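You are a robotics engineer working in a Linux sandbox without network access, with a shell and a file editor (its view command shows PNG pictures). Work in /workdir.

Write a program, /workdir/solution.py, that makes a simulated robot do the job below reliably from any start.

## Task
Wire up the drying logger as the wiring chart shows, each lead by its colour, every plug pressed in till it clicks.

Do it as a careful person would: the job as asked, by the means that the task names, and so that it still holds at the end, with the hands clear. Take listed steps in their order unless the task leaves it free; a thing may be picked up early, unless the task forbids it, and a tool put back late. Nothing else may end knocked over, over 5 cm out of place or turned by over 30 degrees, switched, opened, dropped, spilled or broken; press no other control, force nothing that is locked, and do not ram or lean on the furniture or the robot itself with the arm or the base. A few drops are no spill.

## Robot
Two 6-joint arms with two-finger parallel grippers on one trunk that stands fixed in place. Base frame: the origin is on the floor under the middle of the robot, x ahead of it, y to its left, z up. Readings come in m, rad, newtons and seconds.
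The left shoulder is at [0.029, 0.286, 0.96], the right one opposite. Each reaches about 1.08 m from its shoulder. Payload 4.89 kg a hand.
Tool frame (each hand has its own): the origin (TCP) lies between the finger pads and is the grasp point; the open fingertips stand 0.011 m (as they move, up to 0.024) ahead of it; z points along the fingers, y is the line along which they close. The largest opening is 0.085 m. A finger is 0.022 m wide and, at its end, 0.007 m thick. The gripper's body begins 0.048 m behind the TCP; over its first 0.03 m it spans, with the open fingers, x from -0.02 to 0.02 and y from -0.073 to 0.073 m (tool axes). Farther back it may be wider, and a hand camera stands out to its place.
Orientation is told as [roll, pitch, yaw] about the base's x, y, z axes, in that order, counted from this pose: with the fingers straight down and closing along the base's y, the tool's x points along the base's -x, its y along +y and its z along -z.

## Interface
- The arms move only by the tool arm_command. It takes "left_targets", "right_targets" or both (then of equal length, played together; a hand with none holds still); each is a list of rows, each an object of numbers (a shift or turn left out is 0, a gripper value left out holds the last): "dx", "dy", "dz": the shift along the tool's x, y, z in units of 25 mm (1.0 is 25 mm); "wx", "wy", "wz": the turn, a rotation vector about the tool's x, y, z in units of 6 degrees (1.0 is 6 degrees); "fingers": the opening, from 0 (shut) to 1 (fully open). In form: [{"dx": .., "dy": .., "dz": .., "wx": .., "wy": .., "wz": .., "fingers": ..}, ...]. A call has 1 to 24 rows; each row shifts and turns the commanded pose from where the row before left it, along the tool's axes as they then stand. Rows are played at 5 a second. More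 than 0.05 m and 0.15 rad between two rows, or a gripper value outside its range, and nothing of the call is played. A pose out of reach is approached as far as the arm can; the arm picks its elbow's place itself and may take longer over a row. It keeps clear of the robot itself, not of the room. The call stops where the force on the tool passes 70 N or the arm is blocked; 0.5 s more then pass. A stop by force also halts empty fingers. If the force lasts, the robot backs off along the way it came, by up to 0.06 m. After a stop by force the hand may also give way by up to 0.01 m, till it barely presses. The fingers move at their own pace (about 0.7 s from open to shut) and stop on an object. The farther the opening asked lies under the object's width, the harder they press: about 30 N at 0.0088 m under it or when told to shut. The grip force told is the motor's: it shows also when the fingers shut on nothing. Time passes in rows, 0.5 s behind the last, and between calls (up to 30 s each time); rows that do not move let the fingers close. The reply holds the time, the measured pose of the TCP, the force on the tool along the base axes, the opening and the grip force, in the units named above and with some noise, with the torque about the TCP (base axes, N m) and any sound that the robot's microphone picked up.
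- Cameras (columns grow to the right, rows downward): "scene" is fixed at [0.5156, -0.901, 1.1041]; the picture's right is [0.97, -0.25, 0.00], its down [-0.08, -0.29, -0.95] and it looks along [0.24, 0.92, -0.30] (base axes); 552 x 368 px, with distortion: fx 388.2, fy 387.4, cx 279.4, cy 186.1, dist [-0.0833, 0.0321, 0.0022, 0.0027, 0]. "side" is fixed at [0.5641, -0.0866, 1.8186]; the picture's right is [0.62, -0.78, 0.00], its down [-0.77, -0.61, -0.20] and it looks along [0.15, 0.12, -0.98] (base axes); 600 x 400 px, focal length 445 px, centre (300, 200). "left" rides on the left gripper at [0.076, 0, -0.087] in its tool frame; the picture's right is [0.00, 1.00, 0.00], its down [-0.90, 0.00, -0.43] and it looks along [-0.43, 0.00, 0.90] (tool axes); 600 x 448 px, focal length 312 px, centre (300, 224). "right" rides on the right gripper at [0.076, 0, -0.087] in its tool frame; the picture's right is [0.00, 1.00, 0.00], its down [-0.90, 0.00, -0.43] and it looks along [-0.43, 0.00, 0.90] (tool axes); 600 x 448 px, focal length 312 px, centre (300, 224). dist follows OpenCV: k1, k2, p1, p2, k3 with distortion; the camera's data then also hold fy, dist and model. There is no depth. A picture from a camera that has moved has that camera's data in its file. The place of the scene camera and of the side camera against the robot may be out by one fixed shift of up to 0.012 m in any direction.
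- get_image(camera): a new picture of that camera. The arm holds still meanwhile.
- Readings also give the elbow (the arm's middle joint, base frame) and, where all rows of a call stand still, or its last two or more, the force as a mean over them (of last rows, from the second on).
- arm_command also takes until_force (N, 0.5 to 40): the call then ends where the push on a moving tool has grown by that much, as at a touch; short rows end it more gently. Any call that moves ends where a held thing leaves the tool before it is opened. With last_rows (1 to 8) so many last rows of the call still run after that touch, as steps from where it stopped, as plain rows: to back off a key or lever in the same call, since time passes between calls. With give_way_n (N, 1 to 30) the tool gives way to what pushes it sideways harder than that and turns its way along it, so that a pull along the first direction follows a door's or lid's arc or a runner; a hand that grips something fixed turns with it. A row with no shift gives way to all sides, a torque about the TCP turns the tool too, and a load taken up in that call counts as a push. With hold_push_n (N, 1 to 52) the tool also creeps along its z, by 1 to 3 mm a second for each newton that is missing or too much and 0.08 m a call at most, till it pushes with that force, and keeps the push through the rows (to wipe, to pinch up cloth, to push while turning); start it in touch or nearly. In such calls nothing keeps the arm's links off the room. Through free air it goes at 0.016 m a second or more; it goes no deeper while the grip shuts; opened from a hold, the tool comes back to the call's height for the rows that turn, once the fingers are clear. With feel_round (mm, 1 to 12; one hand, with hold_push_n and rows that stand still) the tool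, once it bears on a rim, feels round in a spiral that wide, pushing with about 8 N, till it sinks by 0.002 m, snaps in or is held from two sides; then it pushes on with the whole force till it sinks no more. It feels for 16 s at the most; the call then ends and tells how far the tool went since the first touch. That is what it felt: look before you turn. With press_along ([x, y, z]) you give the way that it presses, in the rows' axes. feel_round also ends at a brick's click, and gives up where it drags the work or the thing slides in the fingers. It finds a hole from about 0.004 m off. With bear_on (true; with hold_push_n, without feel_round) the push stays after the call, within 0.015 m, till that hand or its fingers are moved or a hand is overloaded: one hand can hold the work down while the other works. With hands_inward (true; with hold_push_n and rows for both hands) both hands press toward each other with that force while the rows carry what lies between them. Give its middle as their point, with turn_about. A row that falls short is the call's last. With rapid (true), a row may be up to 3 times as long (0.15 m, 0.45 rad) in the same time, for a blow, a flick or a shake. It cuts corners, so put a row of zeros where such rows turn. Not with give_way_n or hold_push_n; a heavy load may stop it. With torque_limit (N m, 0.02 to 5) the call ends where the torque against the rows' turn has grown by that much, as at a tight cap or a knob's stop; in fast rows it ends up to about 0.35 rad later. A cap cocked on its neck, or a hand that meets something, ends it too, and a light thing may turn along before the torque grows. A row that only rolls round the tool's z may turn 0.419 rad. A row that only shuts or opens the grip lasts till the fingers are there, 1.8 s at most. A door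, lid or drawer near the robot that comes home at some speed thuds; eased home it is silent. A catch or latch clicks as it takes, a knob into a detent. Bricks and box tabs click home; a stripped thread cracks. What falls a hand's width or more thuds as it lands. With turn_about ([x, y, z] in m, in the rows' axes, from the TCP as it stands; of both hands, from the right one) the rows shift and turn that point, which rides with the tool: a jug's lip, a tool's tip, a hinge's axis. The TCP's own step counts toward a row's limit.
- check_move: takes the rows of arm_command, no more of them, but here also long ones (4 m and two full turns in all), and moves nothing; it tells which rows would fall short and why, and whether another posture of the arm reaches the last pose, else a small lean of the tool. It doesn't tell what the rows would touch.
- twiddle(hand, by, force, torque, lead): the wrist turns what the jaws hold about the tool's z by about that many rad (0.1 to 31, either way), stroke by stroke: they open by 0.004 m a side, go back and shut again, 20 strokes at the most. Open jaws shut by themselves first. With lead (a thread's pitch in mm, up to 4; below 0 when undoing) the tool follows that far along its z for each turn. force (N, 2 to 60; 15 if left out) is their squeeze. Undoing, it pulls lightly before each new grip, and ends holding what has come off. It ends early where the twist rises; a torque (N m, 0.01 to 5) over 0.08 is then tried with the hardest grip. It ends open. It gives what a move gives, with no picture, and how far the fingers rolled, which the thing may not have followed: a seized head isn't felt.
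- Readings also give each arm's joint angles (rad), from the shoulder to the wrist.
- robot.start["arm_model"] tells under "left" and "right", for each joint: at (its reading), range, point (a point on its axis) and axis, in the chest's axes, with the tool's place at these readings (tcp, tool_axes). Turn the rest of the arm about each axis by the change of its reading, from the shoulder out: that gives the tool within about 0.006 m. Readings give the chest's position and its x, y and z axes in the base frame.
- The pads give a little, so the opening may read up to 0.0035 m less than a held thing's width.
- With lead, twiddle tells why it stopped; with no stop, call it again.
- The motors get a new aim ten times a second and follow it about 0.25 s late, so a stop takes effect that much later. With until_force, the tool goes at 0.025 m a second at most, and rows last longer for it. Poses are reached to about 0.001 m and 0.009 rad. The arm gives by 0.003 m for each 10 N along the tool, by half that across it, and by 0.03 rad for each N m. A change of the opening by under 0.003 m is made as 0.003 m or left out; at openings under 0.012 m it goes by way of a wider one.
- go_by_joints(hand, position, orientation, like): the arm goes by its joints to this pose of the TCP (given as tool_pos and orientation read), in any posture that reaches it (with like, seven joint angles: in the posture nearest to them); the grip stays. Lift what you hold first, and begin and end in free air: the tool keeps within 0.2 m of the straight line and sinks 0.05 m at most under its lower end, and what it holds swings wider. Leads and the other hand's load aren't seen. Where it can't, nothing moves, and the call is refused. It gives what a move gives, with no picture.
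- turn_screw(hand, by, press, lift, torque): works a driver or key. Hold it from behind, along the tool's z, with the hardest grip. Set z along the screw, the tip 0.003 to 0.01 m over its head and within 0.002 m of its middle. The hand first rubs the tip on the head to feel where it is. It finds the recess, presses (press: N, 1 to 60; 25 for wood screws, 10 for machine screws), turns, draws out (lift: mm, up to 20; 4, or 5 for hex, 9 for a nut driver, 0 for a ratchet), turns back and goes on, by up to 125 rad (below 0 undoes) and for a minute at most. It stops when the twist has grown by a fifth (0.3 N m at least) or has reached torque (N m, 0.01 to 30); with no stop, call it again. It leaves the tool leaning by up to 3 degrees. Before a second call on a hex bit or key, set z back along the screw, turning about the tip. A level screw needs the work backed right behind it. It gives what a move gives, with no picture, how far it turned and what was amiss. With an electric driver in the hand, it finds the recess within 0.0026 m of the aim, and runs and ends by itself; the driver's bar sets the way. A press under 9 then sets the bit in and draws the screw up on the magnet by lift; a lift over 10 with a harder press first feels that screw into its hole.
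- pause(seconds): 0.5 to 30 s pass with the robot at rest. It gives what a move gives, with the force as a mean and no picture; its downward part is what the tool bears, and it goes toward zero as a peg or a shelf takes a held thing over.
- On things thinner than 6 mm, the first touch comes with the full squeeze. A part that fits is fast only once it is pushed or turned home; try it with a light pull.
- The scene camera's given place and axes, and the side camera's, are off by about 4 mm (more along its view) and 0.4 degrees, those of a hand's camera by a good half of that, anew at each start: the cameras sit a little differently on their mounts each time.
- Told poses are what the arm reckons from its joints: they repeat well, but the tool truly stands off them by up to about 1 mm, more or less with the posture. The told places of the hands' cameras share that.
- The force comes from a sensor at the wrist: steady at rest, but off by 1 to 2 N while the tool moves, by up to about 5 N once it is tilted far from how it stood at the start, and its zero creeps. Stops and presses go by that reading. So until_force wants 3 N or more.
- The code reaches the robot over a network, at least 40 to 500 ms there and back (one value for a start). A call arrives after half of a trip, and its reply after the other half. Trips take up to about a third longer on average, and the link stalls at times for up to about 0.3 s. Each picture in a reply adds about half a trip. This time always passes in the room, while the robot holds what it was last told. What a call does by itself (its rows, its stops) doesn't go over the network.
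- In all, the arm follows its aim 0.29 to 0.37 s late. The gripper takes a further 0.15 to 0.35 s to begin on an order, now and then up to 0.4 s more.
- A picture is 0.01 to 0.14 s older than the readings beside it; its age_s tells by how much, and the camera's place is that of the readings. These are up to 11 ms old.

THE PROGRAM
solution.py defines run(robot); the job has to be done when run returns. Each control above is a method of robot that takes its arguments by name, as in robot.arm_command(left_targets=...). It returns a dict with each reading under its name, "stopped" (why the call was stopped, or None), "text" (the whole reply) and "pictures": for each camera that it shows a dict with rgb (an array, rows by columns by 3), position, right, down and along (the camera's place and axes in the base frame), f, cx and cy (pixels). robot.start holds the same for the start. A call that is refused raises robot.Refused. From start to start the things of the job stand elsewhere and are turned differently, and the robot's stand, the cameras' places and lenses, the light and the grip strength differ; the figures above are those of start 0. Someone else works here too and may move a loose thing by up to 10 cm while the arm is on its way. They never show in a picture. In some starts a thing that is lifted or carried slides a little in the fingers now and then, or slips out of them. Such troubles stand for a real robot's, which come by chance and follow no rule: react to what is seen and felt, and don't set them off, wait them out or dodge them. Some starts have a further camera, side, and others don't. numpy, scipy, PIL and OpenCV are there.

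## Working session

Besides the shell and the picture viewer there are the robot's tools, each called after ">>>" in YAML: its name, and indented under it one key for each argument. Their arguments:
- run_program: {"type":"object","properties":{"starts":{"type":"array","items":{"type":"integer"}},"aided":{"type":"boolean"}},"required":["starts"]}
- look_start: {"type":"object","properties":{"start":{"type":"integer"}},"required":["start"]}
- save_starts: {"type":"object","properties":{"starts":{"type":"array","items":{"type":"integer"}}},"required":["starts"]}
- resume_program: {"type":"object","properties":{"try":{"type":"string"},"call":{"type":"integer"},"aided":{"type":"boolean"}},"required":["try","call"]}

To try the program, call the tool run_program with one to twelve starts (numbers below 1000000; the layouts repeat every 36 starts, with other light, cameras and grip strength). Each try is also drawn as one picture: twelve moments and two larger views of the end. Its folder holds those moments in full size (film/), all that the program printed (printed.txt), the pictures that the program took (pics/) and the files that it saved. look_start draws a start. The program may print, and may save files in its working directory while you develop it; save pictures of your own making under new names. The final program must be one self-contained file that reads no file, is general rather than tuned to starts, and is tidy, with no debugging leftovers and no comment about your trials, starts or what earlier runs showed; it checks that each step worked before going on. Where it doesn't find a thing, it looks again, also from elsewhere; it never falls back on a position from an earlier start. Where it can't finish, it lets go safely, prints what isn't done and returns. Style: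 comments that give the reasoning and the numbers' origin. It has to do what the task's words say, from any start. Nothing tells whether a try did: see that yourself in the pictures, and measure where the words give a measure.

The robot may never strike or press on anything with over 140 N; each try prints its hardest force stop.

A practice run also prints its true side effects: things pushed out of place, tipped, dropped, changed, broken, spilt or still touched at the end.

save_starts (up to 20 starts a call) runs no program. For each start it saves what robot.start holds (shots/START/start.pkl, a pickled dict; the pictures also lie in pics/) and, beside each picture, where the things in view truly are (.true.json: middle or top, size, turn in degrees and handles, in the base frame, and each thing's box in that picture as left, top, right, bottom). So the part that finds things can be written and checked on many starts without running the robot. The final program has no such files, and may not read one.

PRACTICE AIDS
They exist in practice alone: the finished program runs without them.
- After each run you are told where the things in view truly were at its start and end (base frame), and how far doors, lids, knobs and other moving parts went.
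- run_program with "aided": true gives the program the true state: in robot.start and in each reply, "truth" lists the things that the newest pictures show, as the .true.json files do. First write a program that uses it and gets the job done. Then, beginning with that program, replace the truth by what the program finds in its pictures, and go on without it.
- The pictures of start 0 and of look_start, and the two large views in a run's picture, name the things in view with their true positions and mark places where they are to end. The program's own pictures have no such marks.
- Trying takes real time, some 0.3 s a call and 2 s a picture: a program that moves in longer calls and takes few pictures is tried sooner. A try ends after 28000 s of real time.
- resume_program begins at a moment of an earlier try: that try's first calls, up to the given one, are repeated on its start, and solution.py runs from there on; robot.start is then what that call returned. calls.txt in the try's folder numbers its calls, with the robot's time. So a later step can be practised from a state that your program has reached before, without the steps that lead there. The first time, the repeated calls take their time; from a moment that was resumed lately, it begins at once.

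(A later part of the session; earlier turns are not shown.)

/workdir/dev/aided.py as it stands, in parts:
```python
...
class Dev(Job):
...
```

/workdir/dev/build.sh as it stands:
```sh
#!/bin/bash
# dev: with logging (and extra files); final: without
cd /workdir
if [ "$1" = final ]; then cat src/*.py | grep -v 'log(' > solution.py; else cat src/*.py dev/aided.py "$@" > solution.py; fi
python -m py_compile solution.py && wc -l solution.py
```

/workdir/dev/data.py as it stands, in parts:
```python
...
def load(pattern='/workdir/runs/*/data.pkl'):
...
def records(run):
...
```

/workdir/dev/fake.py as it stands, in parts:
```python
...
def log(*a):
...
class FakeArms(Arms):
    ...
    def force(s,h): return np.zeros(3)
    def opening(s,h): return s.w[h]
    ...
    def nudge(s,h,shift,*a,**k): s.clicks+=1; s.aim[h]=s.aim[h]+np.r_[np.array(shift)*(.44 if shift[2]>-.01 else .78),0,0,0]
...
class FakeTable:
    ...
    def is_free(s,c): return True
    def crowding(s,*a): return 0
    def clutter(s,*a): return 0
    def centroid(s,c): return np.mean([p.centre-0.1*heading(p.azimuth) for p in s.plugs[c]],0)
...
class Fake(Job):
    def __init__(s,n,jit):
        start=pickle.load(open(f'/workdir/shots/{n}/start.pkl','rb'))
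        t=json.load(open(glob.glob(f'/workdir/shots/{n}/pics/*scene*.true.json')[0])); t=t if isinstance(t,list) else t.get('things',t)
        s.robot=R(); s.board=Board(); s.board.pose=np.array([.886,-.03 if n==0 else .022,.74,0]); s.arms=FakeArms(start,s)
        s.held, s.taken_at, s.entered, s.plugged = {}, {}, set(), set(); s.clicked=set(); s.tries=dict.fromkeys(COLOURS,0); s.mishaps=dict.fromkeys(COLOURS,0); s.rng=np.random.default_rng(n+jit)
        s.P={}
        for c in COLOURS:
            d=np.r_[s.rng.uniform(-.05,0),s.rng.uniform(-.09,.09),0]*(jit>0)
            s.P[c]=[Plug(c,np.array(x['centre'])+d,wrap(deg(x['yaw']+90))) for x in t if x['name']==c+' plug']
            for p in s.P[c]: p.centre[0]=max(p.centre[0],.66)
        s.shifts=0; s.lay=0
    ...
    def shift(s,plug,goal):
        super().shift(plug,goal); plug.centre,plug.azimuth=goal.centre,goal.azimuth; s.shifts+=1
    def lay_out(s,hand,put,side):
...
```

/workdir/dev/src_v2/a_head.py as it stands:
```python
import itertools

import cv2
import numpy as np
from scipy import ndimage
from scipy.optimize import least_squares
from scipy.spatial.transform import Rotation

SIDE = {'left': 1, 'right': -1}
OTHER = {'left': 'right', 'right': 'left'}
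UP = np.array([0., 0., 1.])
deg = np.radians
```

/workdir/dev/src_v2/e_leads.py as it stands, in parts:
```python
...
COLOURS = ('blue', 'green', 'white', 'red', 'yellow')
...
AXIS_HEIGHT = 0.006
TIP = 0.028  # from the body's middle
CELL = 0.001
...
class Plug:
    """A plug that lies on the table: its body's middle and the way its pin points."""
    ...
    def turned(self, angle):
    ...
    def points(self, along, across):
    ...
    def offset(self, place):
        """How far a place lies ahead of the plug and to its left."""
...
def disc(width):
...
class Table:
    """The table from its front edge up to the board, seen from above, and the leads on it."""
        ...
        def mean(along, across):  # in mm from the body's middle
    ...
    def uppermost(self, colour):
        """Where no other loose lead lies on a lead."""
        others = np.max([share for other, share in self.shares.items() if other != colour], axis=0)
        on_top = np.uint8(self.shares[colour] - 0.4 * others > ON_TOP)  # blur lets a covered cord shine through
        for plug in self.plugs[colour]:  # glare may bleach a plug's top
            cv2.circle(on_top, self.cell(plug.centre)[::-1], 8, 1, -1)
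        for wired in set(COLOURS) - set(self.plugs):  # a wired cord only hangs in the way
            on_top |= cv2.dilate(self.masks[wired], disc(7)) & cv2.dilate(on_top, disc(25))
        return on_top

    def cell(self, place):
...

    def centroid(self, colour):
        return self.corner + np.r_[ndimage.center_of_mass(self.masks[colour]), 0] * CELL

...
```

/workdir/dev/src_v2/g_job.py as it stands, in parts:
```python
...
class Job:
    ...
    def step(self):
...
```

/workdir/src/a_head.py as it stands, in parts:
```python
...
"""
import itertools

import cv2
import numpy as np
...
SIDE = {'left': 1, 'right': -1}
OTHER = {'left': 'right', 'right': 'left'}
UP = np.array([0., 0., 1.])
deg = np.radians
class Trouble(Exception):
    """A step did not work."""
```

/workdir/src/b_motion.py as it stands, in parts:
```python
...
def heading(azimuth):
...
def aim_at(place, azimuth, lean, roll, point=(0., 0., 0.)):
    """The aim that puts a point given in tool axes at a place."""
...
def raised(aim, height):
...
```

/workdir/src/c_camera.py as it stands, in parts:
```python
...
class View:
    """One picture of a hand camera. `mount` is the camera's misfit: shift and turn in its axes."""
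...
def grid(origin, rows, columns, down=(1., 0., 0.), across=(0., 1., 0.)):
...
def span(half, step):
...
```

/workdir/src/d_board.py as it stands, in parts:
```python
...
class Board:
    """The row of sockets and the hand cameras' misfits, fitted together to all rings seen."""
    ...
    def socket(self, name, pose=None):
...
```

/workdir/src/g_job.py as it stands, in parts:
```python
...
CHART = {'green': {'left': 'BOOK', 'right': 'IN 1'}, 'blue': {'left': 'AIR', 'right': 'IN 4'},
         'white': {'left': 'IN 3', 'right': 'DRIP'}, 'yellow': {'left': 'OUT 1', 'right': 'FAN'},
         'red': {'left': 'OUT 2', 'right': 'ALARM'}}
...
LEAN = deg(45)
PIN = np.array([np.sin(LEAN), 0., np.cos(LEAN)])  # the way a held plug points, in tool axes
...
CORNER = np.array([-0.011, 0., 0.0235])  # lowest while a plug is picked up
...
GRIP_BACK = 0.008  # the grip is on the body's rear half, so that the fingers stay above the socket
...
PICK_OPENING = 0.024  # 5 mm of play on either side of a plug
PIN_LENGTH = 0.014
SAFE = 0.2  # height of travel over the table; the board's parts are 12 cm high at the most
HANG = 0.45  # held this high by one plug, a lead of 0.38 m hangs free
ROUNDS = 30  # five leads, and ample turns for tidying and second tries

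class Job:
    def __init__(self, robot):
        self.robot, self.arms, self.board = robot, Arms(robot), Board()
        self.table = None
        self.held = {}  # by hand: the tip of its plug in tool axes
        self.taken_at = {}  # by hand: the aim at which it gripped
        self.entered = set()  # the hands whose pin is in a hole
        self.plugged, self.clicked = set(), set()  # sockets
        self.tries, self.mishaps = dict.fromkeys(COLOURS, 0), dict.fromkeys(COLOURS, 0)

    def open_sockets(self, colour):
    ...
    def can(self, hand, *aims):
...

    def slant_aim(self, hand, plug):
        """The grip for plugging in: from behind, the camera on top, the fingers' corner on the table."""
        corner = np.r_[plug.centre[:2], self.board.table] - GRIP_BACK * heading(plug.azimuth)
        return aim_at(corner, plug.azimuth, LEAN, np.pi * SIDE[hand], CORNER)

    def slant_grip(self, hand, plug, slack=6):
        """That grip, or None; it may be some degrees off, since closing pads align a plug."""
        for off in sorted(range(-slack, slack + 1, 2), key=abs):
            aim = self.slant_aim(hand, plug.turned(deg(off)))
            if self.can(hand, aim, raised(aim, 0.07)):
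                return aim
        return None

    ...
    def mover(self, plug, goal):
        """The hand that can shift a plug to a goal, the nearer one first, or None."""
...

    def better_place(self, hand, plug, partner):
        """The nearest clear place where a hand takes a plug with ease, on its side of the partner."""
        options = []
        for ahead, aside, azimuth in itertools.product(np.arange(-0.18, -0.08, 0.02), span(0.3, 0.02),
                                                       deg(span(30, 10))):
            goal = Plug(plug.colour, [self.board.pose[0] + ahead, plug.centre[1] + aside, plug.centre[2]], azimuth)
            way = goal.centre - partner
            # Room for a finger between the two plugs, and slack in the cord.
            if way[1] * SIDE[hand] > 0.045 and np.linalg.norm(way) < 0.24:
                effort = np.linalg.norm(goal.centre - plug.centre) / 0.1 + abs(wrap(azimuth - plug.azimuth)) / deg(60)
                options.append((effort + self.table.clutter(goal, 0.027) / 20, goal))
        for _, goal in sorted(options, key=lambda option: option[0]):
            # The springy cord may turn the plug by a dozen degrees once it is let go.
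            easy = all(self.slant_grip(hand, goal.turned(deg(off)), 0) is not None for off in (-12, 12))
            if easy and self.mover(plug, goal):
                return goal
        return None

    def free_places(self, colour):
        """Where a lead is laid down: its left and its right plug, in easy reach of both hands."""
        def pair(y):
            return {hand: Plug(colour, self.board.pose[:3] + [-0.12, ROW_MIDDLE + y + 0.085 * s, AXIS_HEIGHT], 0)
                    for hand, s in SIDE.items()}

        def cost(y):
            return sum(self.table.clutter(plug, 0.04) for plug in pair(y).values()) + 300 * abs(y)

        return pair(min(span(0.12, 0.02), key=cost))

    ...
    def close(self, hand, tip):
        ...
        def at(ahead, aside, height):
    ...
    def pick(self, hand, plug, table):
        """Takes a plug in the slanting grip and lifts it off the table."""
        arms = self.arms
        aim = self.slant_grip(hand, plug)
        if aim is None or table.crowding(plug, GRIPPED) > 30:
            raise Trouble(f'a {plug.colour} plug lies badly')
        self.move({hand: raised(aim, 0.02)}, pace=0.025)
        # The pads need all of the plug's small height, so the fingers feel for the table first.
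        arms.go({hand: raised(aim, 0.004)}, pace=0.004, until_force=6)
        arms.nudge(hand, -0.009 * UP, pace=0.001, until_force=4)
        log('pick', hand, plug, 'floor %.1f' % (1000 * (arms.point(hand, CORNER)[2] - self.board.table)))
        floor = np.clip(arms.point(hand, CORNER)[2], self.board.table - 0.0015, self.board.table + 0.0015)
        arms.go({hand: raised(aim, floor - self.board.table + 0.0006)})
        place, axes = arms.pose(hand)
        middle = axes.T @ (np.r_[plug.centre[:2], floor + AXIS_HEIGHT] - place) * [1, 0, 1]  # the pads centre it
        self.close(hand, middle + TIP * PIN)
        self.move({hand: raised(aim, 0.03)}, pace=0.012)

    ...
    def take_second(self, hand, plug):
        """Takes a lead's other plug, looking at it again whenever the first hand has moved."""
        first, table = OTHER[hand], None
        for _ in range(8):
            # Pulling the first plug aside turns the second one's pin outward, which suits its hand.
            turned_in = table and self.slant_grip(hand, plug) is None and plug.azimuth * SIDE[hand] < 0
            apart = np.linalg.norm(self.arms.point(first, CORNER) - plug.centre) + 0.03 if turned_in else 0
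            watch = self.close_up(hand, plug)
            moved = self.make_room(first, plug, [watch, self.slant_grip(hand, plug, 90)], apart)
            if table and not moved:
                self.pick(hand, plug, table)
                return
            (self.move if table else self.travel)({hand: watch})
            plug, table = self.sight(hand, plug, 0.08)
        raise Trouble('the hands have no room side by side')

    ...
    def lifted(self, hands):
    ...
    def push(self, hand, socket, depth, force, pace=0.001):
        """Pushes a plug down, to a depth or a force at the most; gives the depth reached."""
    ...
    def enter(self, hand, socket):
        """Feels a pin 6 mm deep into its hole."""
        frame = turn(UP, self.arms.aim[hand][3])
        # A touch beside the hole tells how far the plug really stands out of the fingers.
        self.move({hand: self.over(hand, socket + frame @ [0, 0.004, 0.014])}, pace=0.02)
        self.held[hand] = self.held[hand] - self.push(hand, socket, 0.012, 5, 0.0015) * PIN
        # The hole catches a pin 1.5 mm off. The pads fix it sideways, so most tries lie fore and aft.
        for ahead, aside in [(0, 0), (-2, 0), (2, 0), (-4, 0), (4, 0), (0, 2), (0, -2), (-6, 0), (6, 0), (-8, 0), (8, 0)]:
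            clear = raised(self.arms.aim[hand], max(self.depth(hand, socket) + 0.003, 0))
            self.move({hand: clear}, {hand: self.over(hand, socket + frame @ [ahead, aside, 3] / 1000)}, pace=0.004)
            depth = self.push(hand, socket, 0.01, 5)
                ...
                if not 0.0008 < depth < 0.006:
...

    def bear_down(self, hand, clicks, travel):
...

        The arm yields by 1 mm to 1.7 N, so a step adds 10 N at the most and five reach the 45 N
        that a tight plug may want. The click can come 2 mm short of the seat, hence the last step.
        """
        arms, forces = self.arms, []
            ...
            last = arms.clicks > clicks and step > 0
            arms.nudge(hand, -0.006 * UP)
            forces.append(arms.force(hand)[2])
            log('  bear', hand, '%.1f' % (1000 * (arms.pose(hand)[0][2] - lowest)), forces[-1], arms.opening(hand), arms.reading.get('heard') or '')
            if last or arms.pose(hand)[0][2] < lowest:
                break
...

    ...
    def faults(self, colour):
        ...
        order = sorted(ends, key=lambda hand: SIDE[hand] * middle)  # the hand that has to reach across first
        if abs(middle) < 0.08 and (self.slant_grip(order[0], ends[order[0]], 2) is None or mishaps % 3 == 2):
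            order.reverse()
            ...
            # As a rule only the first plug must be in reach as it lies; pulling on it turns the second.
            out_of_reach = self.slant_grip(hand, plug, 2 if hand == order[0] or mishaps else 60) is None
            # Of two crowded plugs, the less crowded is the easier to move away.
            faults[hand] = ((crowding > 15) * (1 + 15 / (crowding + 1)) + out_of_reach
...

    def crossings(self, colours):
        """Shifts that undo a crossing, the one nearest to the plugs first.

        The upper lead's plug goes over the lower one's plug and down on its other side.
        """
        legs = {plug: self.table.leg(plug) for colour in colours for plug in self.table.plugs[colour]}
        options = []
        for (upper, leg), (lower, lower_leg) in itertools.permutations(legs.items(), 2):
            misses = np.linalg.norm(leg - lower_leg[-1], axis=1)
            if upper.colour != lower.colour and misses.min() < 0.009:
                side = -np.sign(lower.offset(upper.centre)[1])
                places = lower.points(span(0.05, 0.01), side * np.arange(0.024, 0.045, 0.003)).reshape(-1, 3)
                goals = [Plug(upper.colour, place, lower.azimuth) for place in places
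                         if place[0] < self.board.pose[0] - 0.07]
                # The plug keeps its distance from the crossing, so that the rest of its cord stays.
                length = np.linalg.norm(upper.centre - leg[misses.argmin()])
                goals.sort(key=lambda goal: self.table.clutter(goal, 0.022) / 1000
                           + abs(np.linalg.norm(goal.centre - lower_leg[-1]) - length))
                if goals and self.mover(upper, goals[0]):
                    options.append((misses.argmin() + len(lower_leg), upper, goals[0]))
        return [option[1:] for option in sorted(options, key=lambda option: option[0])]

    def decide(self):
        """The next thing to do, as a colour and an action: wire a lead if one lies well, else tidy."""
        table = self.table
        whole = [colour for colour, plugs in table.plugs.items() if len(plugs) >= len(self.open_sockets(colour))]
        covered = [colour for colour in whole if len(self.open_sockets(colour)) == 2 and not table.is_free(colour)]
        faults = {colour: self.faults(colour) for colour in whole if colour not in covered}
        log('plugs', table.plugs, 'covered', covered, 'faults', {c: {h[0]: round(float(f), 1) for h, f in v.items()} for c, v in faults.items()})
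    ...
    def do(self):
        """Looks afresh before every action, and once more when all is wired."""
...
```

View /workdir/v/a.png

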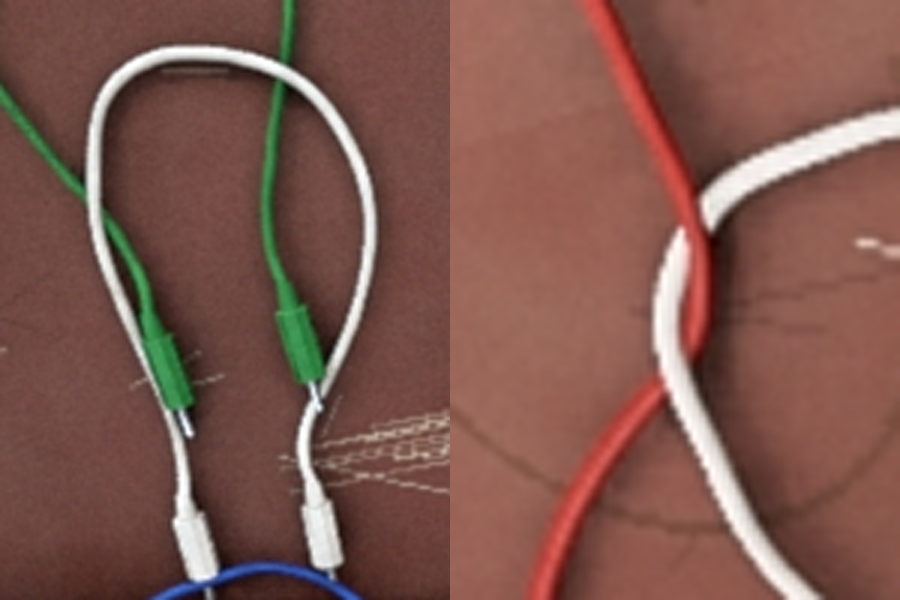

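```bash
cd /workdir && python - <<'E'
p='/workdir/src/g_job.py'; s=open(p).read()
def rep(a,b):
    global s
    assert s.count(a)==1,(s.count(a),a)
    s=s.replace(a,b)
rep("PIN_LENGTH = 0.014\n","""SLACK = 16  # degrees; within that play the closing pads turn a plug into line
PIN_LENGTH = 0.014
STIFFNESS = 1700  # N/m, of an arm that pushes down in the slanting posture
""")
rep("ROUNDS = 30  #","STRIP = -0.08  # wired cords hang down to this far in front of the sockets\nROUNDS = 40  #")
rep('''    def slant_aim(self, hand, plug):''','''    def slant_aim(self, hand, plug, off=0):''')
rep("return aim_at(corner, plug.azimuth, LEAN, np.pi * SIDE[hand], CORNER)","return aim_at(corner, plug.azimuth + off, LEAN, np.pi * SIDE[hand], CORNER)")
rep('''    def slant_grip(self, hand, plug, slack=6):
        """That grip, or None; it may be some degrees off, since closing pads align a plug."""''','''    def slant_grip(self, hand, plug, slack=SLACK):
        """That grip, turned off the plug's line as little as the arm's reach allows, or None."""''')
rep("aim = self.slant_aim(hand, plug.turned(deg(off)))","aim = self.slant_aim(hand, plug, deg(off))")
a=s.index("    def better_place("); b=s.index("    def free_places(")
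s=s[:a]+'''    def better_place(self, hand, plug, partner):
        """The nearest clear place where a hand takes a plug with ease, on its side of the partner."""
        options = []
        for ahead, aside, twist in itertools.product(np.arange(-0.2, STRIP - 0.01, 0.02), span(0.3, 0.02),
                                                     deg(span(60, 15))):
            goal = Plug(plug.colour, [self.board.pose[0] + ahead, plug.centre[1] + aside, plug.centre[2]],
                        plug.azimuth + twist)
            # Once it is let go, the springy cord undoes two thirds of a twist; and a plug that is
            # moved sideways swings round the lead's bend as if on an arm of 0.3 m.
            landed = goal.turned(plug.offset(goal.centre)[1] / 0.3 - 0.65 * twist)
            way = goal.centre - partner
            # Room for a finger between the two plugs, and slack in the cord.
            if way[1] * SIDE[hand] > 0.045 and np.linalg.norm(way) < 0.24 and abs(landed.azimuth) < deg(50):
                effort = np.linalg.norm(goal.centre - plug.centre) / 0.1 + abs(twist) / deg(60)
                options.append((effort + self.table.clutter(landed, 0.027) / 20, goal, landed))
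        for _, goal, landed in sorted(options, key=lambda option: option[0]):
            easy = all(self.slant_grip(hand, landed.turned(deg(off)), 0) is not None for off in (-4, 4))
            if easy and self.mover(plug, goal):
                return goal
        return None

'''+s[b:]
rep("""        place, axes = arms.pose(hand)
        middle = axes.T @ (np.r_[plug.centre[:2], floor + AXIS_HEIGHT] - place) * [1, 0, 1]  # the pads centre it
        self.close(hand, middle + TIP * PIN)
""","""        place, axes = arms.pose(hand)
        middle = np.r_[plug.centre[:2], floor + AXIS_HEIGHT] + GRIP_BACK * (heading(aim[3]) - heading(plug.azimuth))
        self.close(hand, axes.T @ (middle - place) * [1, 0, 1] + TIP * PIN)  # the pads centre it
""")
rep("""        log('pick', hand, plug, 'floor""","""        log('pick', hand, plug, 'off %.0f' % np.degrees(aim[3] - plug.azimuth), 'floor""")
rep("""        The arm yields by 1 mm to 1.7 N, so a step adds 10 N at the most and five reach the 45 N
        that a tight plug may want. The click can come 2 mm short of the seat, hence the last step.
""","""        A step adds 10 N at the most, so five reach the 45 N that a tight plug may want. The click
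        can come 2 mm short of the seat, hence the last step. A push from the side would wedge the
        pin in its hole, so each step gives way to half of it.
""")
rep("""            arms.nudge(hand, -0.006 * UP)
""","""            sideways = (arms.force(hand) - self.free_force[hand])[:2]
            arms.nudge(hand, np.r_[sideways / 2, -10] / STIFFNESS)
""")
rep("arms.opening(hand), arms.reading.get('heard') or '')\n            if last","arms.opening(hand), arms.reading.get('heard') or '', (arms.force(hand) - self.free_force[hand])[:2])\n            if last")
rep("""        self.held[hand] = self.held[hand] - self.push(""","""        self.free_force[hand] = self.arms.force(hand)
        self.held[hand] = self.held[hand] - self.push(""")
rep("""        self.entered = set()  # the hands""","""        self.free_force = {}  # by hand: the force that it reads over a socket, touching nothing
        self.entered = set()  # the hands""")
rep("self.slant_grip(order[0], ends[order[0]], 2) is None or","self.slant_grip(order[0], ends[order[0]], 8) is None or")
rep("""            out_of_reach = self.slant_grip(hand, plug, 2 if hand == order[0] or mishaps else 60) is None
""","""            # The close view may differ by some degrees from this one.
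            out_of_reach = self.slant_grip(hand, plug, SLACK - 4 if hand == order[0] or mishaps else 60) is None
""")
rep("turned_in = table and self.slant_grip(hand, plug) is None and","turned_in = table and self.slant_grip(hand, plug, 8) is None and")
a=s.index("    def crossings("); b=s.index("    def decide(")
s=s[:a]+'''    def crossings(self, colours):
        """Shifts that unhook two leads which lie over each other by turns, the shortest first.

        At a crossing, the upper lead's plug goes over the lower one's and down on its other side.
        """
        legs = {plug: self.table.leg(plug) for colour in colours for plug in self.table.plugs[colour]}
        over = {}  # how far along its leg one plug's cord crosses the end of another's leg
        for (upper, leg), (lower, lower_leg) in itertools.permutations(legs.items(), 2):
            misses = np.linalg.norm(leg - lower_leg[-1], axis=1)
            if upper.colour != lower.colour and misses.min() < 0.009:
                over[upper, lower] = misses.argmin()
        shifts = []
        for upper, lower in sorted(over, key=lambda pair: over[pair] + len(legs[pair[1]])):
            if not any((a.colour, b.colour) == (lower.colour, upper.colour) for a, b in over):
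                continue
            side = -np.sign(lower.offset(upper.centre)[1])
            places = lower.points(span(0.05, 0.01), side * np.arange(0.024, 0.045, 0.003)).reshape(-1, 3)
            goals = [Plug(upper.colour, place, lower.azimuth) for place in places
                     if -0.22 < place[0] - self.board.pose[0] < STRIP]  # well on the table
            # The plug keeps its distance from the crossing, so that the rest of its cord stays.
            crossing = legs[lower][-1]
            goals.sort(key=lambda goal: self.table.clutter(goal, 0.022) / 1000
                       + abs(np.linalg.norm(goal.centre - crossing) - np.linalg.norm(upper.centre - crossing)))
            if goals and self.tries[upper.colour] < 3 and self.mover(upper, goals[0]):
                shifts.append((upper, goals[0]))
        return shifts

'''+s[b:]
a=s.index("    def decide("); b=s.index("    def do(")
s=s[:a]+'''    def tend(self, colour):
        """The action that wires a free lead or puts one of its plugs right, or None."""
        ends, faults = self.ends(colour), self.faults(colour)
        if not any(faults.values()):
            return partial(self.wire, {hand: ends[hand] for hand in faults})
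        for hand in sorted((hand for hand in faults if faults[hand]), key=faults.get, reverse=True):
            other = OTHER[hand]
            partner = ends[other].centre if other in ends else self.board.socket(CHART[colour][other])
            goal = self.better_place(hand, ends[hand], partner)
            if goal:
                return partial(self.shift, ends[hand], goal)
        return None

    def decide(self):
        """The next thing to do, as a colour and an action."""
        table = self.table
        whole = [colour for colour, plugs in table.plugs.items() if len(plugs) >= len(self.open_sockets(colour))]
        covered = [colour for colour in whole if len(self.open_sockets(colour)) == 2 and not table.is_free(colour)]
        log('plugs', table.plugs, 'covered', covered, 'faults', {c: {h[0]: round(float(f), 1) for h, f in self.faults(c).items()} for c in whole if c not in covered})

        def urgency(colour, tidying):
            """First what lies where wired cords will hang, then what is ready, last what has failed."""
            ahead = max(plug.centre[0] for plug in table.plugs[colour]) - self.board.pose[0]
            return ahead + 2 * (ahead > STRIP) - tidying - 0.4 * self.mishaps[colour]

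        options = [(urgency(colour, any(self.faults(colour).values())), colour, None)
                   for colour in whole if colour not in covered]
        options += [(urgency(plug.colour, 1.5), plug.colour, partial(self.shift, plug, goal))
                    for plug, goal in self.crossings(covered)[:1]]
        for _, colour, action in sorted(options, key=lambda option: option[0], reverse=True):
            action = action or self.tend(colour)
            if action:
                return colour, action
        plugs = [plug for colour, some in table.plugs.items() for plug in some if len(self.open_sockets(colour)) == 2]
        if not plugs:
            raise Trouble('no loose plug was found that a hand can take')
        plug = min(plugs, key=lambda p: table.crowding(p, (-0.012, 0.012)) + 40 * self.tries[p.colour])
        return plug.colour, partial(self.pull_free, plug)

'''+s[b:]
open(p,'w').write(s)

p='/workdir/src/a_head.py'; s=open(p).read()
rep("import itertools\n","import itertools\nfrom functools import partial\n")
open(p,'w').write(s)

p='/workdir/src/e_leads.py'; s=open(p).read()
rep('''        """Where no other loose lead lies on a lead."""''','''        """Where no other loose cord lies on a lead."""''')
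rep("""        for wired in set(COLOURS) - set(self.plugs):  # a wired cord only hangs in the way
            on_top |= cv2.dilate(self.masks[wired], disc(7)) & cv2.dilate(on_top, disc(25))
        return on_top
""","""        # A wired cord only hangs in the way, and a plug slides off a cord that is lifted.
        harmless = np.zeros_like(on_top)
        for other in set(COLOURS) - {colour}:
            if other not in self.plugs:
                harmless |= cv2.dilate(self.masks[other], disc(7))
            for plug in self.plugs.get(other, []):
                ends = [self.cell(plug.centre + along * heading(plug.azimuth))[::-1] for along in (-0.01, 0.02)]
                cv2.line(harmless, *ends, 1, 19)
        return on_top | harmless & cv2.dilate(on_top, disc(31))
""")
open(p,'w').write(s)
E
cat > dev/t_decide.py <<'E'
"""Replays the overview pictures of logged steps through decide()."""
import sys,re,pickle,glob
args=sys.argv[1:]; sys.argv=['x']; exec(open('/workdir/dev/fake.py').read().split("class FakeArms")[0])
def job_at(folder, k):
    pose,mount,rec=pickle.load(open(folder+'/records.pkl','rb')); L=open(folder+'/log.txt').read()
    n=[int(x) for x in re.findall(r'step at call (\d+)',L)][k]
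    loose=re.findall(r"'(\w+)': \[",re.findall(r'plugs (\{.*?\]\})',L)[k])
    j=Job.__new__(Job); j.board=Board(); j.board.pose,j.board.mount=pose,mount
    j.plugged={s for c in COLOURS if c not in loose for s in CHART[c].values()}; j.tries=dict.fromkeys(COLOURS,0); j.mishaps=dict(j.tries)
    rs=[r for r in rec if r[0]<=n]; use=rs[-2:]
    while len(rs)>len(use)+1 and rs[-len(use)-1][0]>=use[0][0]-3 and abs(rs[-len(use)-1][3][0][2]-pose[2]-.29)<.005: use=rs[-len(use)-2:]
    j.table=Table([View(r[1],r[2],mount[r[1]]) for r in use],j.board,loose)
    return j
if __name__=='__main__':
    for a in args:
        f,ks=a.split(':')
        for folder in sorted(glob.glob('/workdir/runs/'+f)):
            for k in map(int,ks.split(',')):
                j=job_at(folder,k); c,act=j.decide()
                print(folder[-8:],k,'covered',[c[0] for c in j.table.plugs if len(j.table.plugs[c])==2 and not j.table.is_free(c)],'hooks',j.crossings([c for c in j.table.plugs if len(j.table.plugs[c])==2 and not j.table.is_free(c)])[:1],act.func.__name__,*act.args)
E
python dev/t_decide.py '016_start*:0' '020_start*:0' '020_start75:5' '020_start84:4,5' | cut -c1-200
```

```text
_start37 0 covered [] hooks [] shift y(0.815,-0.326)@-2 y(0.745,-0.306)@-2
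_start38 0 covered ['w'] hooks [] wire {'right': b(0.765,0.233)@-6, 'left': b(0.770,0.289)@-4}
_start40 0 covered [] hooks [] wire {'left': r(0.818,-0.191)@-12, 'right': r(0.807,-0.246)@-12}
_start41 0 covered ['g', 'w'] hooks [(w(0.781,0.022)@-16, w(0.750,0.091)@6)] wire {'left': r(0.761,-0.091)@-16, 'right': r(0.745,-0.144)@-16}
_start54 0 covered ['g', 'w', 'r'] hooks [(w(0.769,-0.027)@36, w(0.773,-0.134)@28)] wire {'right': b(0.740,0.265)@-12, 'left': b(0.763,0.330)@-6}
_start55 0 covered ['w', 'r', 'y'] hooks [(r(0.759,-0.130)@28, r(0.738,-0.302)@-30)] wire {'right': g(0.809,0.105)@-6, 'left': g(0.813,0.161)@-4}
_start62 0 covered [] hooks [] wire {'left': r(0.808,-0.174)@18, 'right': r(0.824,-0.227)@18}
_start71 0 covered ['b', 'g'] hooks [(g(0.800,0.203)@18, g(0.758,0.248)@34)] wire {'right': w(0.805,-0.014)@2, 'left': w(0.803,0.039)@2}
start101 0 covered ['r'] hooks [] wire {'left': w(0.826,-0.032)@-20, 'right': w(0.806,-0.085)@-20}
start102 0 covered [] hooks [] wire {'left': r(0.772,-0.125)@24, 'right': r(0.794,-0.177)@22}
_start72 0 covered ['w'] hooks [] wire {'right': g(0.814,0.034)@-6, 'left': g(0.818,0.091)@-4}
_start75 0 covered ['g'] hooks [] wire {'right': w(0.821,0.078)@6, 'left': w(0.815,0.133)@6}
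_start78 0 covered ['r'] hooks [] wire {'left': w(0.786,0.028)@26, 'right': w(0.813,-0.018)@26}
_start79 0 covered [] hooks [] wire {'left': r(0.802,-0.172)@20, 'right': r(0.821,-0.225)@20}
_start80 0 covered ['r'] hooks [] wire {'right': b(0.801,0.234)@-26, 'left': b(0.825,0.284)@-26}
_start81 0 covered ['g'] hooks [] wire {'left': r(0.825,-0.185)@-18, 'right': r(0.806,-0.238)@-20}
_start82 0 covered [] hooks [] wire {'left': w(0.812,0.021)@-18, 'right': w(0.793,-0.030)@-18}
_start83 0 covered [] hooks [] wire {'left': r(0.826,-0.148)@10, 'right': r(0.828,-0.203)@2}
_start84 0 covered ['w', 'r'] hooks [] wire {'right': g(0.806,0.156)@-20, 'left': g(0.824,0.209)@-18}
_start96 0 covered ['g'] hooks [] wire {'left': r(0.799,-0.162)@24, 'right': r(0.820,-0.214)@22}
_start75 5 covered ['g'] hooks [] wire {'right': w(0.821,0.078)@6, 'left': w(0.815,0.134)@6}
_start84 4 covered ['w', 'r'] hooks [] pull_free w(0.803,0.098)@26
_start84 5 covered ['w', 'r'] hooks [] pull_free w(0.803,0.100)@28
```

```bash
cd /workdir && cat > dev/t_hook.py <<'E'
exec(open('/workdir/dev/t_decide.py').read().split("if __name__")[0])
for k in (0,4,5):
    j=job_at('/workdir/runs/020_start84',k); t=j.table
    legs={p:t.leg(p) for c in ('white','red') for p in t.plugs[c]}
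    print(k,{p:(len(l),l[-1][:2]) for p,l in legs.items()})
    for (u,l),(w,m) in itertools.permutations(legs.items(),2):
        if u.colour!=w.colour: d=np.linalg.norm(l-m[-1],axis=1); print('  ',u,'over',w,round(d.min(),4),d.argmin(),end=';')
    print()
E
python dev/t_hook.py
```

```text
0 {w(0.803,0.098)@26: (227, array([ 0.658, -0.023])), w(0.830,0.049)@26: (169, array([ 0.661, -0.029])), r(0.775,-0.091)@-14: (89, array([ 0.687, -0.043])), r(0.769,-0.146)@-14: (176, array([ 0.601, -0.102]))}
   w(0.803,0.098)@26 over r(0.775,-0.091)@-14 0.0349 226;   w(0.803,0.098)@26 over r(0.769,-0.146)@-14 0.0974 226;   w(0.830,0.049)@26 over r(0.775,-0.091)@-14 0.006 142;   w(0.830,0.049)@26 over r(0.769,-0.146)@-14 0.0949 168;   r(0.775,-0.091)@-14 over w(0.803,0.098)@26 0.0349 88;   r(0.775,-0.091)@-14 over w(0.830,0.049)@26 0.0295 88;   r(0.769,-0.146)@-14 over w(0.803,0.098)@26 0.0974 175;   r(0.769,-0.146)@-14 over w(0.830,0.049)@26 0.0949 175;
4 {w(0.803,0.098)@26: (227, array([ 0.658, -0.023])), w(0.826,0.048)@22: (166, array([ 0.661, -0.029])), r(0.769,-0.146)@-14: (175, array([ 0.601, -0.102])), r(0.775,-0.091)@-14: (89, array([ 0.687, -0.042]))}
   w(0.803,0.098)@26 over r(0.769,-0.146)@-14 0.0974 226;   w(0.803,0.098)@26 over r(0.775,-0.091)@-14 0.0344 226;   w(0.826,0.048)@22 over r(0.769,-0.146)@-14 0.0949 165;   w(0.826,0.048)@22 over r(0.775,-0.091)@-14 0.0055 139;   r(0.769,-0.146)@-14 over w(0.803,0.098)@26 0.0974 174;   r(0.769,-0.146)@-14 over w(0.826,0.048)@22 0.0949 174;   r(0.775,-0.091)@-14 over w(0.803,0.098)@26 0.0344 88;   r(0.775,-0.091)@-14 over w(0.826,0.048)@22 0.0291 88;
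5 {w(0.803,0.100)@28: (138, array([0.666, 0.066])), w(0.822,0.049)@24: (122, array([ 0.704, -0.037])), r(0.774,-0.093)@-18: (61, array([ 0.714, -0.064])), r(0.769,-0.147)@-16: (29, array([ 0.741, -0.136]))}
   w(0.803,0.100)@28 over r(0.774,-0.093)@-18 0.1375 88;   w(0.803,0.100)@28 over r(0.769,-0.147)@-16 0.2097 72;   w(0.822,0.049)@24 over r(0.774,-0.093)@-18 0.0262 114;   w(0.822,0.049)@24 over r(0.769,-0.147)@-16 0.1021 109;   r(0.774,-0.093)@-18 over w(0.803,0.100)@28 0.1386 60;   r(0.774,-0.093)@-18 over w(0.822,0.049)@24 0.0288 60;   r(0.769,-0.147)@-16 over w(0.803,0.100)@28 0.2155 28;   r(0.769,-0.147)@-16 over w(0.822,0.049)@24 0.1057 28;
```

```bash
cd /workdir && python - <<'E'
def rep(a,b):
    global s
    assert s.count(a)==1,(s.count(a),a)
    s=s.replace(a,b)
p='/workdir/src/g_job.py'; s=open(p).read()
rep("""            if not any((a.colour, b.colour) == (lower.colour, upper.colour) for a, b in over):
                continue
""","""            if not any(self.table.shows(lower.colour, legs[plug][-1]) for plug in self.table.plugs[upper.colour]):
                continue  # the upper lead lies under a third one, and comes free with that
""")
open(p,'w').write(s)
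p='/workdir/src/e_leads.py'; s=open(p).read()
rep("    def centroid(self, colour):\n",'''    def shows(self, colour, place):
        """Whether a lead passes within 6 mm of a place."""
        return self.at(self.masks[colour], grid(place, span(0.006, CELL), span(0.006, CELL))).any()

    def centroid(self, colour):
''')
open(p,'w').write(s)
E
python dev/t_decide.py '016_start[457][1451]:0' '020_start84:0,1,4' | cut -c1-200
sed -i 's/    def clutter(s,\*a): return 0/    def clutter(s,*a): return 0\n    def shows(s,*a): return False/; s/plug.centre,plug.azimuth=goal.centre,goal.azimuth;/plug.azimuth+=.37*wrap(goal.azimuth-plug.azimuth)+plug.offset(goal.centre)[1]\/.3+s.rng.normal()*deg(8); plug.centre=goal.centre;/' dev/fake.py; python dev/fake.py 0
cat > dev/x_off.py <<'E'

# experiment: always grip as far off the plug's line as is allowed
def _pick(self, hand, plug, table):
    plain = self.slant_grip
    sign = 1 if self.robot.n % 2 else -1
    def skew(hand, plug, slack=SLACK):
        for off in (16 * sign, -16 * sign):
            aim = self.slant_aim(hand, plug, deg(off))
            if self.can(hand, aim, raised(aim, 0.07)) and not self.held.get(OTHER[hand]) is not None: return aim
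        return plain(hand, plug, slack)
    self.slant_grip = skew
    try: Dev.__mro__[1].pick(self, hand, plug, table)
    finally: del self.slant_grip
Dev.pick = _pick
E
dev/build.sh dev/x_off.py
```

```text
_start41 0 covered ['g', 'w'] hooks [(w(0.781,0.022)@-16, w(0.750,0.091)@6)] wire {'left': r(0.761,-0.091)@-16, 'right': r(0.745,-0.144)@-16}
_start54 0 covered ['g', 'w', 'r'] hooks [(w(0.769,-0.027)@36, w(0.773,-0.134)@28)] wire {'right': b(0.740,0.265)@-12, 'left': b(0.763,0.330)@-6}
_start55 0 covered ['w', 'r', 'y'] hooks [(r(0.759,-0.130)@28, r(0.738,-0.302)@-30)] wire {'right': g(0.809,0.105)@-6, 'left': g(0.813,0.161)@-4}
_start71 0 covered ['b', 'g'] hooks [(g(0.800,0.203)@18, g(0.758,0.248)@34)] wire {'right': w(0.805,-0.014)@2, 'left': w(0.803,0.039)@2}
_start84 0 covered ['w', 'r'] hooks [(w(0.830,0.049)@26, w(0.720,-0.105)@-14)] wire {'right': g(0.806,0.156)@-20, 'left': g(0.824,0.209)@-18}
_start84 1 covered ['w', 'r'] hooks [(w(0.829,0.049)@24, w(0.719,-0.103)@-16)] shift w(0.829,0.049)@24 w(0.719,-0.103)@-16
_start84 4 covered ['w', 'r'] hooks [(w(0.826,0.048)@22, w(0.720,-0.105)@-14)] shift w(0.826,0.048)@22 w(0.720,-0.105)@-14
1282 solution.pyTraceback (most recent call last):
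  File "/workdir/dev/fake.py", line 76, in <module>
    j=Fake(n,jit); j.do()
                   ~~~~^^
  File "<string>", line 644, in do
  File "<string>", line 491, in wire
  File "<string>", line 459, in press_home
  File "<string>", line 436, in bear_down
AttributeError: 'Fake' object has no attribute 'free_force'. Did you mean: 'free_places'?
```

```bash
cd /workdir && sed -i 's/if -0.22 < place\[0\] - self.board.pose\[0\] < STRIP\]  # well on the table/if -0.22 < place[0] - self.board.pose[0] < -0.07]  # on the table, short of the board/' src/g_job.py && sed -i 's/s.clicked=set();/s.clicked=set(); s.free_force={h:np.zeros(3) for h in SIDE};/' dev/fake.py && python dev/t_decide.py '020_start84:1' | cut -c1-200; python dev/fake.py 0; dev/build.sh dev/x_off.py
```

```text
_start84 1 covered ['w', 'r'] hooks [(w(0.829,0.049)@24, w(0.815,-0.134)@-16)] shift w(0.829,0.049)@24 w(0.815,-0.134)@-16
29 wired 10 shifts 1 lay 0 gap (np.float64(0.009), 'pick<take_second<wire')
[   0.722 1462.861]
('travel<make_way<take_first', 'left', 'reach') 3
1282 solution.py
```

>>> run_program:
  starts: [75,78,84,96]
  aided: true

```text
start 75: the program ran to its end; ended at 590 s after 312 calls; force stops 0; side effects: none; picture: runs/021_start75/film.png
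truly, at the start (base frame, m): green lead middle [0.626, 0.084, 0.742]; green plug middle [0.733, 0.133, 0.746], turned -79.0 degrees; green plug middle [0.743, 0.079, 0.746], turned -79.0 degrees; blue lead middle [0.679, 0.346, 0.743]; blue plug middle [0.792, 0.377, 0.746], turned -88.0 degrees; blue plug middle [0.794, 0.321, 0.746], turned -88.0 degrees; white lead middle [0.702, 0.109, 0.744]; white plug middle [0.815, 0.134, 0.746], turned -84.0 degrees; white plug middle [0.821, 0.079, 0.746], turned -84.0 degrees; yellow lead middle [0.653, -0.288, 0.743]; yellow plug middle [0.76, -0.238, 0.746], turned -79.0 degrees; yellow plug middle [0.77, -0.293, 0.746], turned -79.0 degrees; red lead middle [0.699, -0.06, 0.743]; red plug middle [0.808, -0.106, 0.746], turned -127.0 degrees; red plug middle [0.774, -0.151, 0.746], turned -127.0 degrees
truly, at the end (base frame, m): green lead middle [0.861, 0.223, 0.796]; green plug middle [0.885, 0.33, 0.797], turned 81.0 degrees; green plug middle [0.885, 0.115, 0.801], turned 105.0 degrees; blue lead middle [0.863, 0.105, 0.797]; blue plug middle [0.885, 0.215, 0.797], turned 84.0 degrees; blue plug middle [0.885, 0.001, 0.801], turned 101.0 degrees; white lead middle [0.864, -0.045, 0.798]; white plug middle [0.885, 0.039, 0.801], turned 83.0 degrees; white plug middle [0.885, -0.16, 0.797], turned 106.0 degrees; yellow lead middle [0.859, -0.146, 0.798]; yellow plug middle [0.885, -0.037, 0.801], turned 83.0 degrees; yellow plug middle [0.885, -0.255, 0.797], turned 104.0 degrees; red lead middle [0.867, -0.212, 0.81]; red plug middle [0.885, -0.075, 0.801], turned 81.0 degrees; red plug middle [0.885, -0.35, 0.797], turned 98.0 degrees
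All ten plugs clicked home.

start 78: the program ran to its end; ended at 649 s after 302 calls; force stops 0; side effects: none; picture: runs/021_start78/film.png
truly, at the start (base frame, m): green lead middle [0.693, 0.16, 0.743]; green plug middle [0.793, 0.221, 0.746], turned -72.0 degrees; green plug middle [0.81, 0.168, 0.746], turned -72.0 degrees; blue lead middle [0.704, 0.395, 0.743]; blue plug middle [0.822, 0.394, 0.746], turned -104.0 degrees; blue plug middle [0.808, 0.34, 0.746], turned -104.0 degrees; white lead middle [0.693, -0.045, 0.746]; white plug middle [0.788, 0.03, 0.746], turned -64.0 degrees; white plug middle [0.812, -0.019, 0.746], turned -64.0 degrees; yellow lead middle [0.667, -0.373, 0.743]; yellow plug middle [0.747, -0.286, 0.746], turned -56.0 degrees; yellow plug middle [0.778, -0.332, 0.746], turned -56.0 degrees; red lead middle [0.617, -0.088, 0.742]; red plug middle [0.734, -0.071, 0.746], turned -95.0 degrees; red plug middle [0.728, -0.126, 0.746], turned -95.0 degrees
truly, at the end (base frame, m): green lead middle [0.861, 0.221, 0.796]; green plug middle [0.885, 0.33, 0.797], turned 83.0 degrees; green plug middle [0.885, 0.115, 0.801], turned 105.0 degrees; blue lead middle [0.859, 0.109, 0.798]; blue plug middle [0.885, 0.215, 0.797], turned 84.0 degrees; blue plug middle [0.885, 0.001, 0.801], turned 101.0 degrees; white lead middle [0.858, -0.055, 0.797]; white plug middle [0.885, 0.039, 0.801], turned 79.0 degrees; white plug middle [0.885, -0.16, 0.797], turned 97.0 degrees; yellow lead middle [0.856, -0.146, 0.801]; yellow plug middle [0.885, -0.037, 0.801], turned 83.0 degrees; yellow plug middle [0.885, -0.255, 0.797], turned 101.0 degrees; red lead middle [0.863, -0.211, 0.813]; red plug middle [0.885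, -0.075, 0.801], turned 81.0 degrees; red plug middle [0.885, -0.35, 0.797], turned 103.0 degrees
All ten plugs clicked home.

start 84: the program ran to its end; ended at 554 s after 297 calls; force stops 0; side effects: none; picture: runs/021_start84/film.png
truly, at the start (base frame, m): green lead middle [0.707, 0.22, 0.743]; green plug middle [0.825, 0.209, 0.746], turned -109.0 degrees; green plug middle [0.806, 0.156, 0.746], turned -109.0 degrees; blue lead middle [0.65, 0.35, 0.743]; blue plug middle [0.767, 0.359, 0.746], turned -100.0 degrees; blue plug middle [0.758, 0.304, 0.746], turned -100.0 degrees; white lead middle [0.714, 0.026, 0.744]; white plug middle [0.804, 0.1, 0.746], turned -63.0 degrees; white plug middle [0.83, 0.051, 0.746], turned -65.0 degrees; yellow lead middle [0.625, -0.248, 0.742]; yellow plug middle [0.743, -0.262, 0.746], turned -111.0 degrees; yellow plug middle [0.723, -0.314, 0.746], turned -111.0 degrees; red lead middle [0.664, -0.088, 0.744]; red plug middle [0.776, -0.092, 0.746], turned -107.0 degrees; red plug middle [0.77, -0.146, 0.746], turned -104.0 degrees
truly, at the end (base frame, m): green lead middle [0.868, 0.22, 0.797]; green plug middle [0.885, 0.33, 0.797], turned 83.0 degrees; green plug middle [0.885, 0.115, 0.801], turned 102.0 degrees; blue lead middle [0.865, 0.105, 0.798]; blue plug middle [0.885, 0.215, 0.797], turned 87.0 degrees; blue plug middle [0.885, 0.001, 0.801], turned 101.0 degrees; white lead middle [0.859, -0.05, 0.793]; white plug middle [0.885, 0.039, 0.801], turned 83.0 degrees; white plug middle [0.885, -0.16, 0.797], turned 96.0 degrees; yellow lead middle [0.86, -0.146, 0.799]; yellow plug middle [0.885, -0.037, 0.801], turned 85.0 degrees; yellow plug middle [0.885, -0.255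, 0.797], turned 99.0 degrees; red lead middle [0.869, -0.21, 0.809]; red plug middle [0.885, -0.075, 0.801], turned 72.0 degrees; red plug middle [0.885, -0.35, 0.797], turned 99.0 degrees
All ten plugs clicked home.

start 96: the program ran to its end; ended at 570 s after 291 calls; force stops 0; side effects: none; picture: runs/021_start96/film.png
truly, at the start (base frame, m): green lead middle [0.71, 0.199, 0.743]; green plug middle [0.827, 0.199, 0.746], turned -103.0 degrees; green plug middle [0.814, 0.145, 0.746], turned -103.0 degrees; blue lead middle [0.648, 0.255, 0.744]; blue plug middle [0.747, 0.321, 0.746], turned -70.0 degrees; blue plug middle [0.765, 0.267, 0.747], turned -70.0 degrees; white lead middle [0.659, -0.053, 0.743]; white plug middle [0.774, -0.027, 0.746], turned -91.0 degrees; white plug middle [0.772, -0.083, 0.746], turned -91.0 degrees; yellow lead middle [0.642, -0.343, 0.743]; yellow plug middle [0.742, -0.281, 0.746], turned -72.0 degrees; yellow plug middle [0.759, -0.334, 0.746], turned -72.0 degrees; red lead middle [0.703, -0.229, 0.743]; red plug middle [0.799, -0.162, 0.746], turned -67.0 degrees; red plug middle [0.821, -0.214, 0.746], turned -67.0 degrees
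truly, at the end (base frame, m): green lead middle [0.865, 0.22, 0.797]; green plug middle [0.885, 0.33, 0.797], turned 81.0 degrees; green plug middle [0.885, 0.115, 0.801], turned 102.0 degrees; blue lead middle [0.882, 0.116, 0.816]; blue plug middle [0.885, 0.215, 0.797], turned 83.0 degrees; blue plug middle [0.885, 0.001, 0.801], turned 104.0 degrees; white lead middle [0.857, -0.053, 0.792]; white plug middle [0.885, 0.039, 0.801], turned 84.0 degrees; white plug middle [0.885, -0.16, 0.797], turned 101.0 degrees; yellow lead middle [0.858, -0.146, 0.799]; yellow plug middle [0.885, -0.037, 0.801], turned 82.0 degrees; yellow plug middle [0.885, -0.255, 0.797], turned 99.0 degrees; red lead middle [0.869, -0.212, 0.807]; red plug middle [0.885, -0.075, 0.801], turned 83.0 degrees; red plug middle [0.885, -0.35, 0.797], turned 102.0 degrees
All ten plugs clicked home.
```

```bash
cd /workdir && cat > dev/summ.py <<'E'
import re,glob,sys,numpy as np
allf=[]; offs=[]
for f in sorted([f for r in sys.argv[1:] for f in glob.glob(f'runs/{r}_start*/log.txt')], key=lambda f:int(re.findall(r'start(\d+)',f)[0])):
    L=open(f).read().splitlines(); out=[]; hand=None; pick={}
    for i,l in enumerate(L):
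        w=l.split()
        if not w: continue
        if w[0]=='bear':
            if w[1]!=hand: hand,cur,done=w[1],[],False
            if not done:
                cur.append(float(w[3]))
                if 'snap' in l: out.append(max(cur)); done=True
        elif w[0]=='ring': hand=None
        elif w[0]=='pick': pick[w[1]]=(float(w[4]),float(L[i+1].split()[1]) if 'grip' in L[i+1] else np.nan)
        elif 'inhand' in l: offs.append((abs(pick[w[2]][0]),pick[w[2]][1]*1000,float(w[4]),float(w[6]),float(w[8]),float(w[10])))
    allf+=out; T='\n'.join(L)
    print(re.findall(r'start(\d+)',f)[0],'steps',T.count('--- step'),'shift',len(re.findall('^shift',T,re.M)),'pull',T.count('pull free'),'trouble',T.count('TROUBLE'),'thud',T.count('thud'),'shoulder',T.count('SHOULDER'),'rock',T.count('rock'),'pushes',T.count(' push '),'click N %.0f..%.0f'%(min(out,default=0),max(out,default=0)),'end',L[-1][:14])
print('click force mean %.1f max %.1f'%(np.mean(allf),np.max(allf)))
if offs:
    A=np.array(offs); np.set_printoptions(precision=2,suppress=True)
    for name,m in (('off<=8',A[:,0]<=8),('off>8',A[:,0]>8)):
        if m.any(): print(name,m.sum(),'width,along,across,side,tilt min',np.nanmin(A[m,1:],0),'max',np.nanmax(A[m,1:],0))
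E
python dev/summ.py 021; grep -h bear runs/021_start96/log.txt | sed -n '1,40p' | cut -c8-60 | tr '\n' '|'
```

```text
75 steps 8 shift 3 pull 0 trouble 0 thud 0 shoulder 2 rock 0 pushes 30 click N 14..26 end plugged 10 10 
78 steps 7 shift 2 pull 0 trouble 0 thud 0 shoulder 3 rock 0 pushes 27 click N 10..22 end plugged 10 10 
84 steps 6 shift 1 pull 0 trouble 0 thud 0 shoulder 3 rock 0 pushes 28 click N 14..24 end plugged 10 10 
96 steps 5 shift 0 pull 0 trouble 0 thud 0 shoulder 3 rock 0 pushes 31 click N 8..28 end plugged 10 10 
click force mean 16.3 max 27.5
off<=8 20 width,along,across,side,tilt min [12.7 -0.5 -1.3 -0.9  0. ] max [12.9  3.3  0.6  1.2  2. ]
off>8 20 width,along,across,side,tilt min [12.7  0.7 -1.9 -0.5  0. ] max [12.9  3.3  0.8  1.3  4. ]
left 7.3 6.6 0.0127  [-1.4  2. ]|left 5.8 11.8 0.0127  [-0.8  0.7]|left 1.5 15.0 0.0127 snap [-0.2  0.3]|left -0.3 22.0 0.0127  [-1.   0.6]|right 8.9 6.0 0.0127  [-0.4 -0.6]|right 7.4 12.9 0.0127  [-2.  0.]|right 5.5 20.0 0.0127  [-1.8  0. ]|right 1.1 22.0 0.0127 snap [-1.5  2.1]|right -2.2 26.4 0.0127  [ 0.1 -0.2]|right 11.7 14.0 0.0096  [-1.6 -0.6]|right 11.5 25.3 0.0087  [-2.3  0.5]|left 7.3 6.0 0.0127  [-1.   1.8]|left 2.9 7.8 0.0127 snap [-0.3 -0.6]|left 1.6 16.2 0.0127  [-1.7  1.7]|right 5.1 9.6 0.0127  [-0.3  1.5]|right 2.0 14.2 0.0127 snap [-1.9  1.3]|right 0.8 23.0 0.0127  [-0.2  2.4]|right 7.8 9.4 0.0127  [-1.2 -0.8]|right 6.4 15.6 0.0127  [-1.9 -1.4]|right 1.1 17.3 0.0127 snap [2.  0.2]|right 0.7 25.5 0.0127  [0.8 0. ]|left 6.9 11.9 0.0127  [-1.4 -0.1]|left 5.3 19.4 0.0127  [-0.3  1. ]|left 0.4 20.6 0.0127 snap [ 0.  -0.6]|left -2.8 25.1 0.0127  [-1.6  1.3]|left 11.5 10.0 0.0093  [-1.4  0.3]|left 11.3 18.4 0.0093  [-2.3  0.6]|right 7.6 8.7 0.0127  [-1.9 -1.5]|right 5.6 14.1 0.0127  [-2.3 -1.4]|right 4.2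 19.8 0.0127  [-0.9 -1.7]|right 1.3 24.5 0.0127  [-1.2 -0.4]|right -6.0 23.2 0.0127  [-0.9 -0.7]|right 11.6 9.8 0.0087  [-1.2  0. ]|right 11.3 16.2 0.0087  [-1.  -0.3]|right 10.5 23.3 0.0093  [-0.8 -1.3]|right 7.6 27.5 0.0093 snap [-1.9 -0.1]|right 7.5 35.6 0.0093  [-2.9 -0.6]|left 7.1 7.1 0.0127  [-1.6 -0.2]|left 1.9 9.2 0.0127 snap [-1.  0.]|left 1.5 19.1 0.0127  [ 1.5 -0.8]|
```

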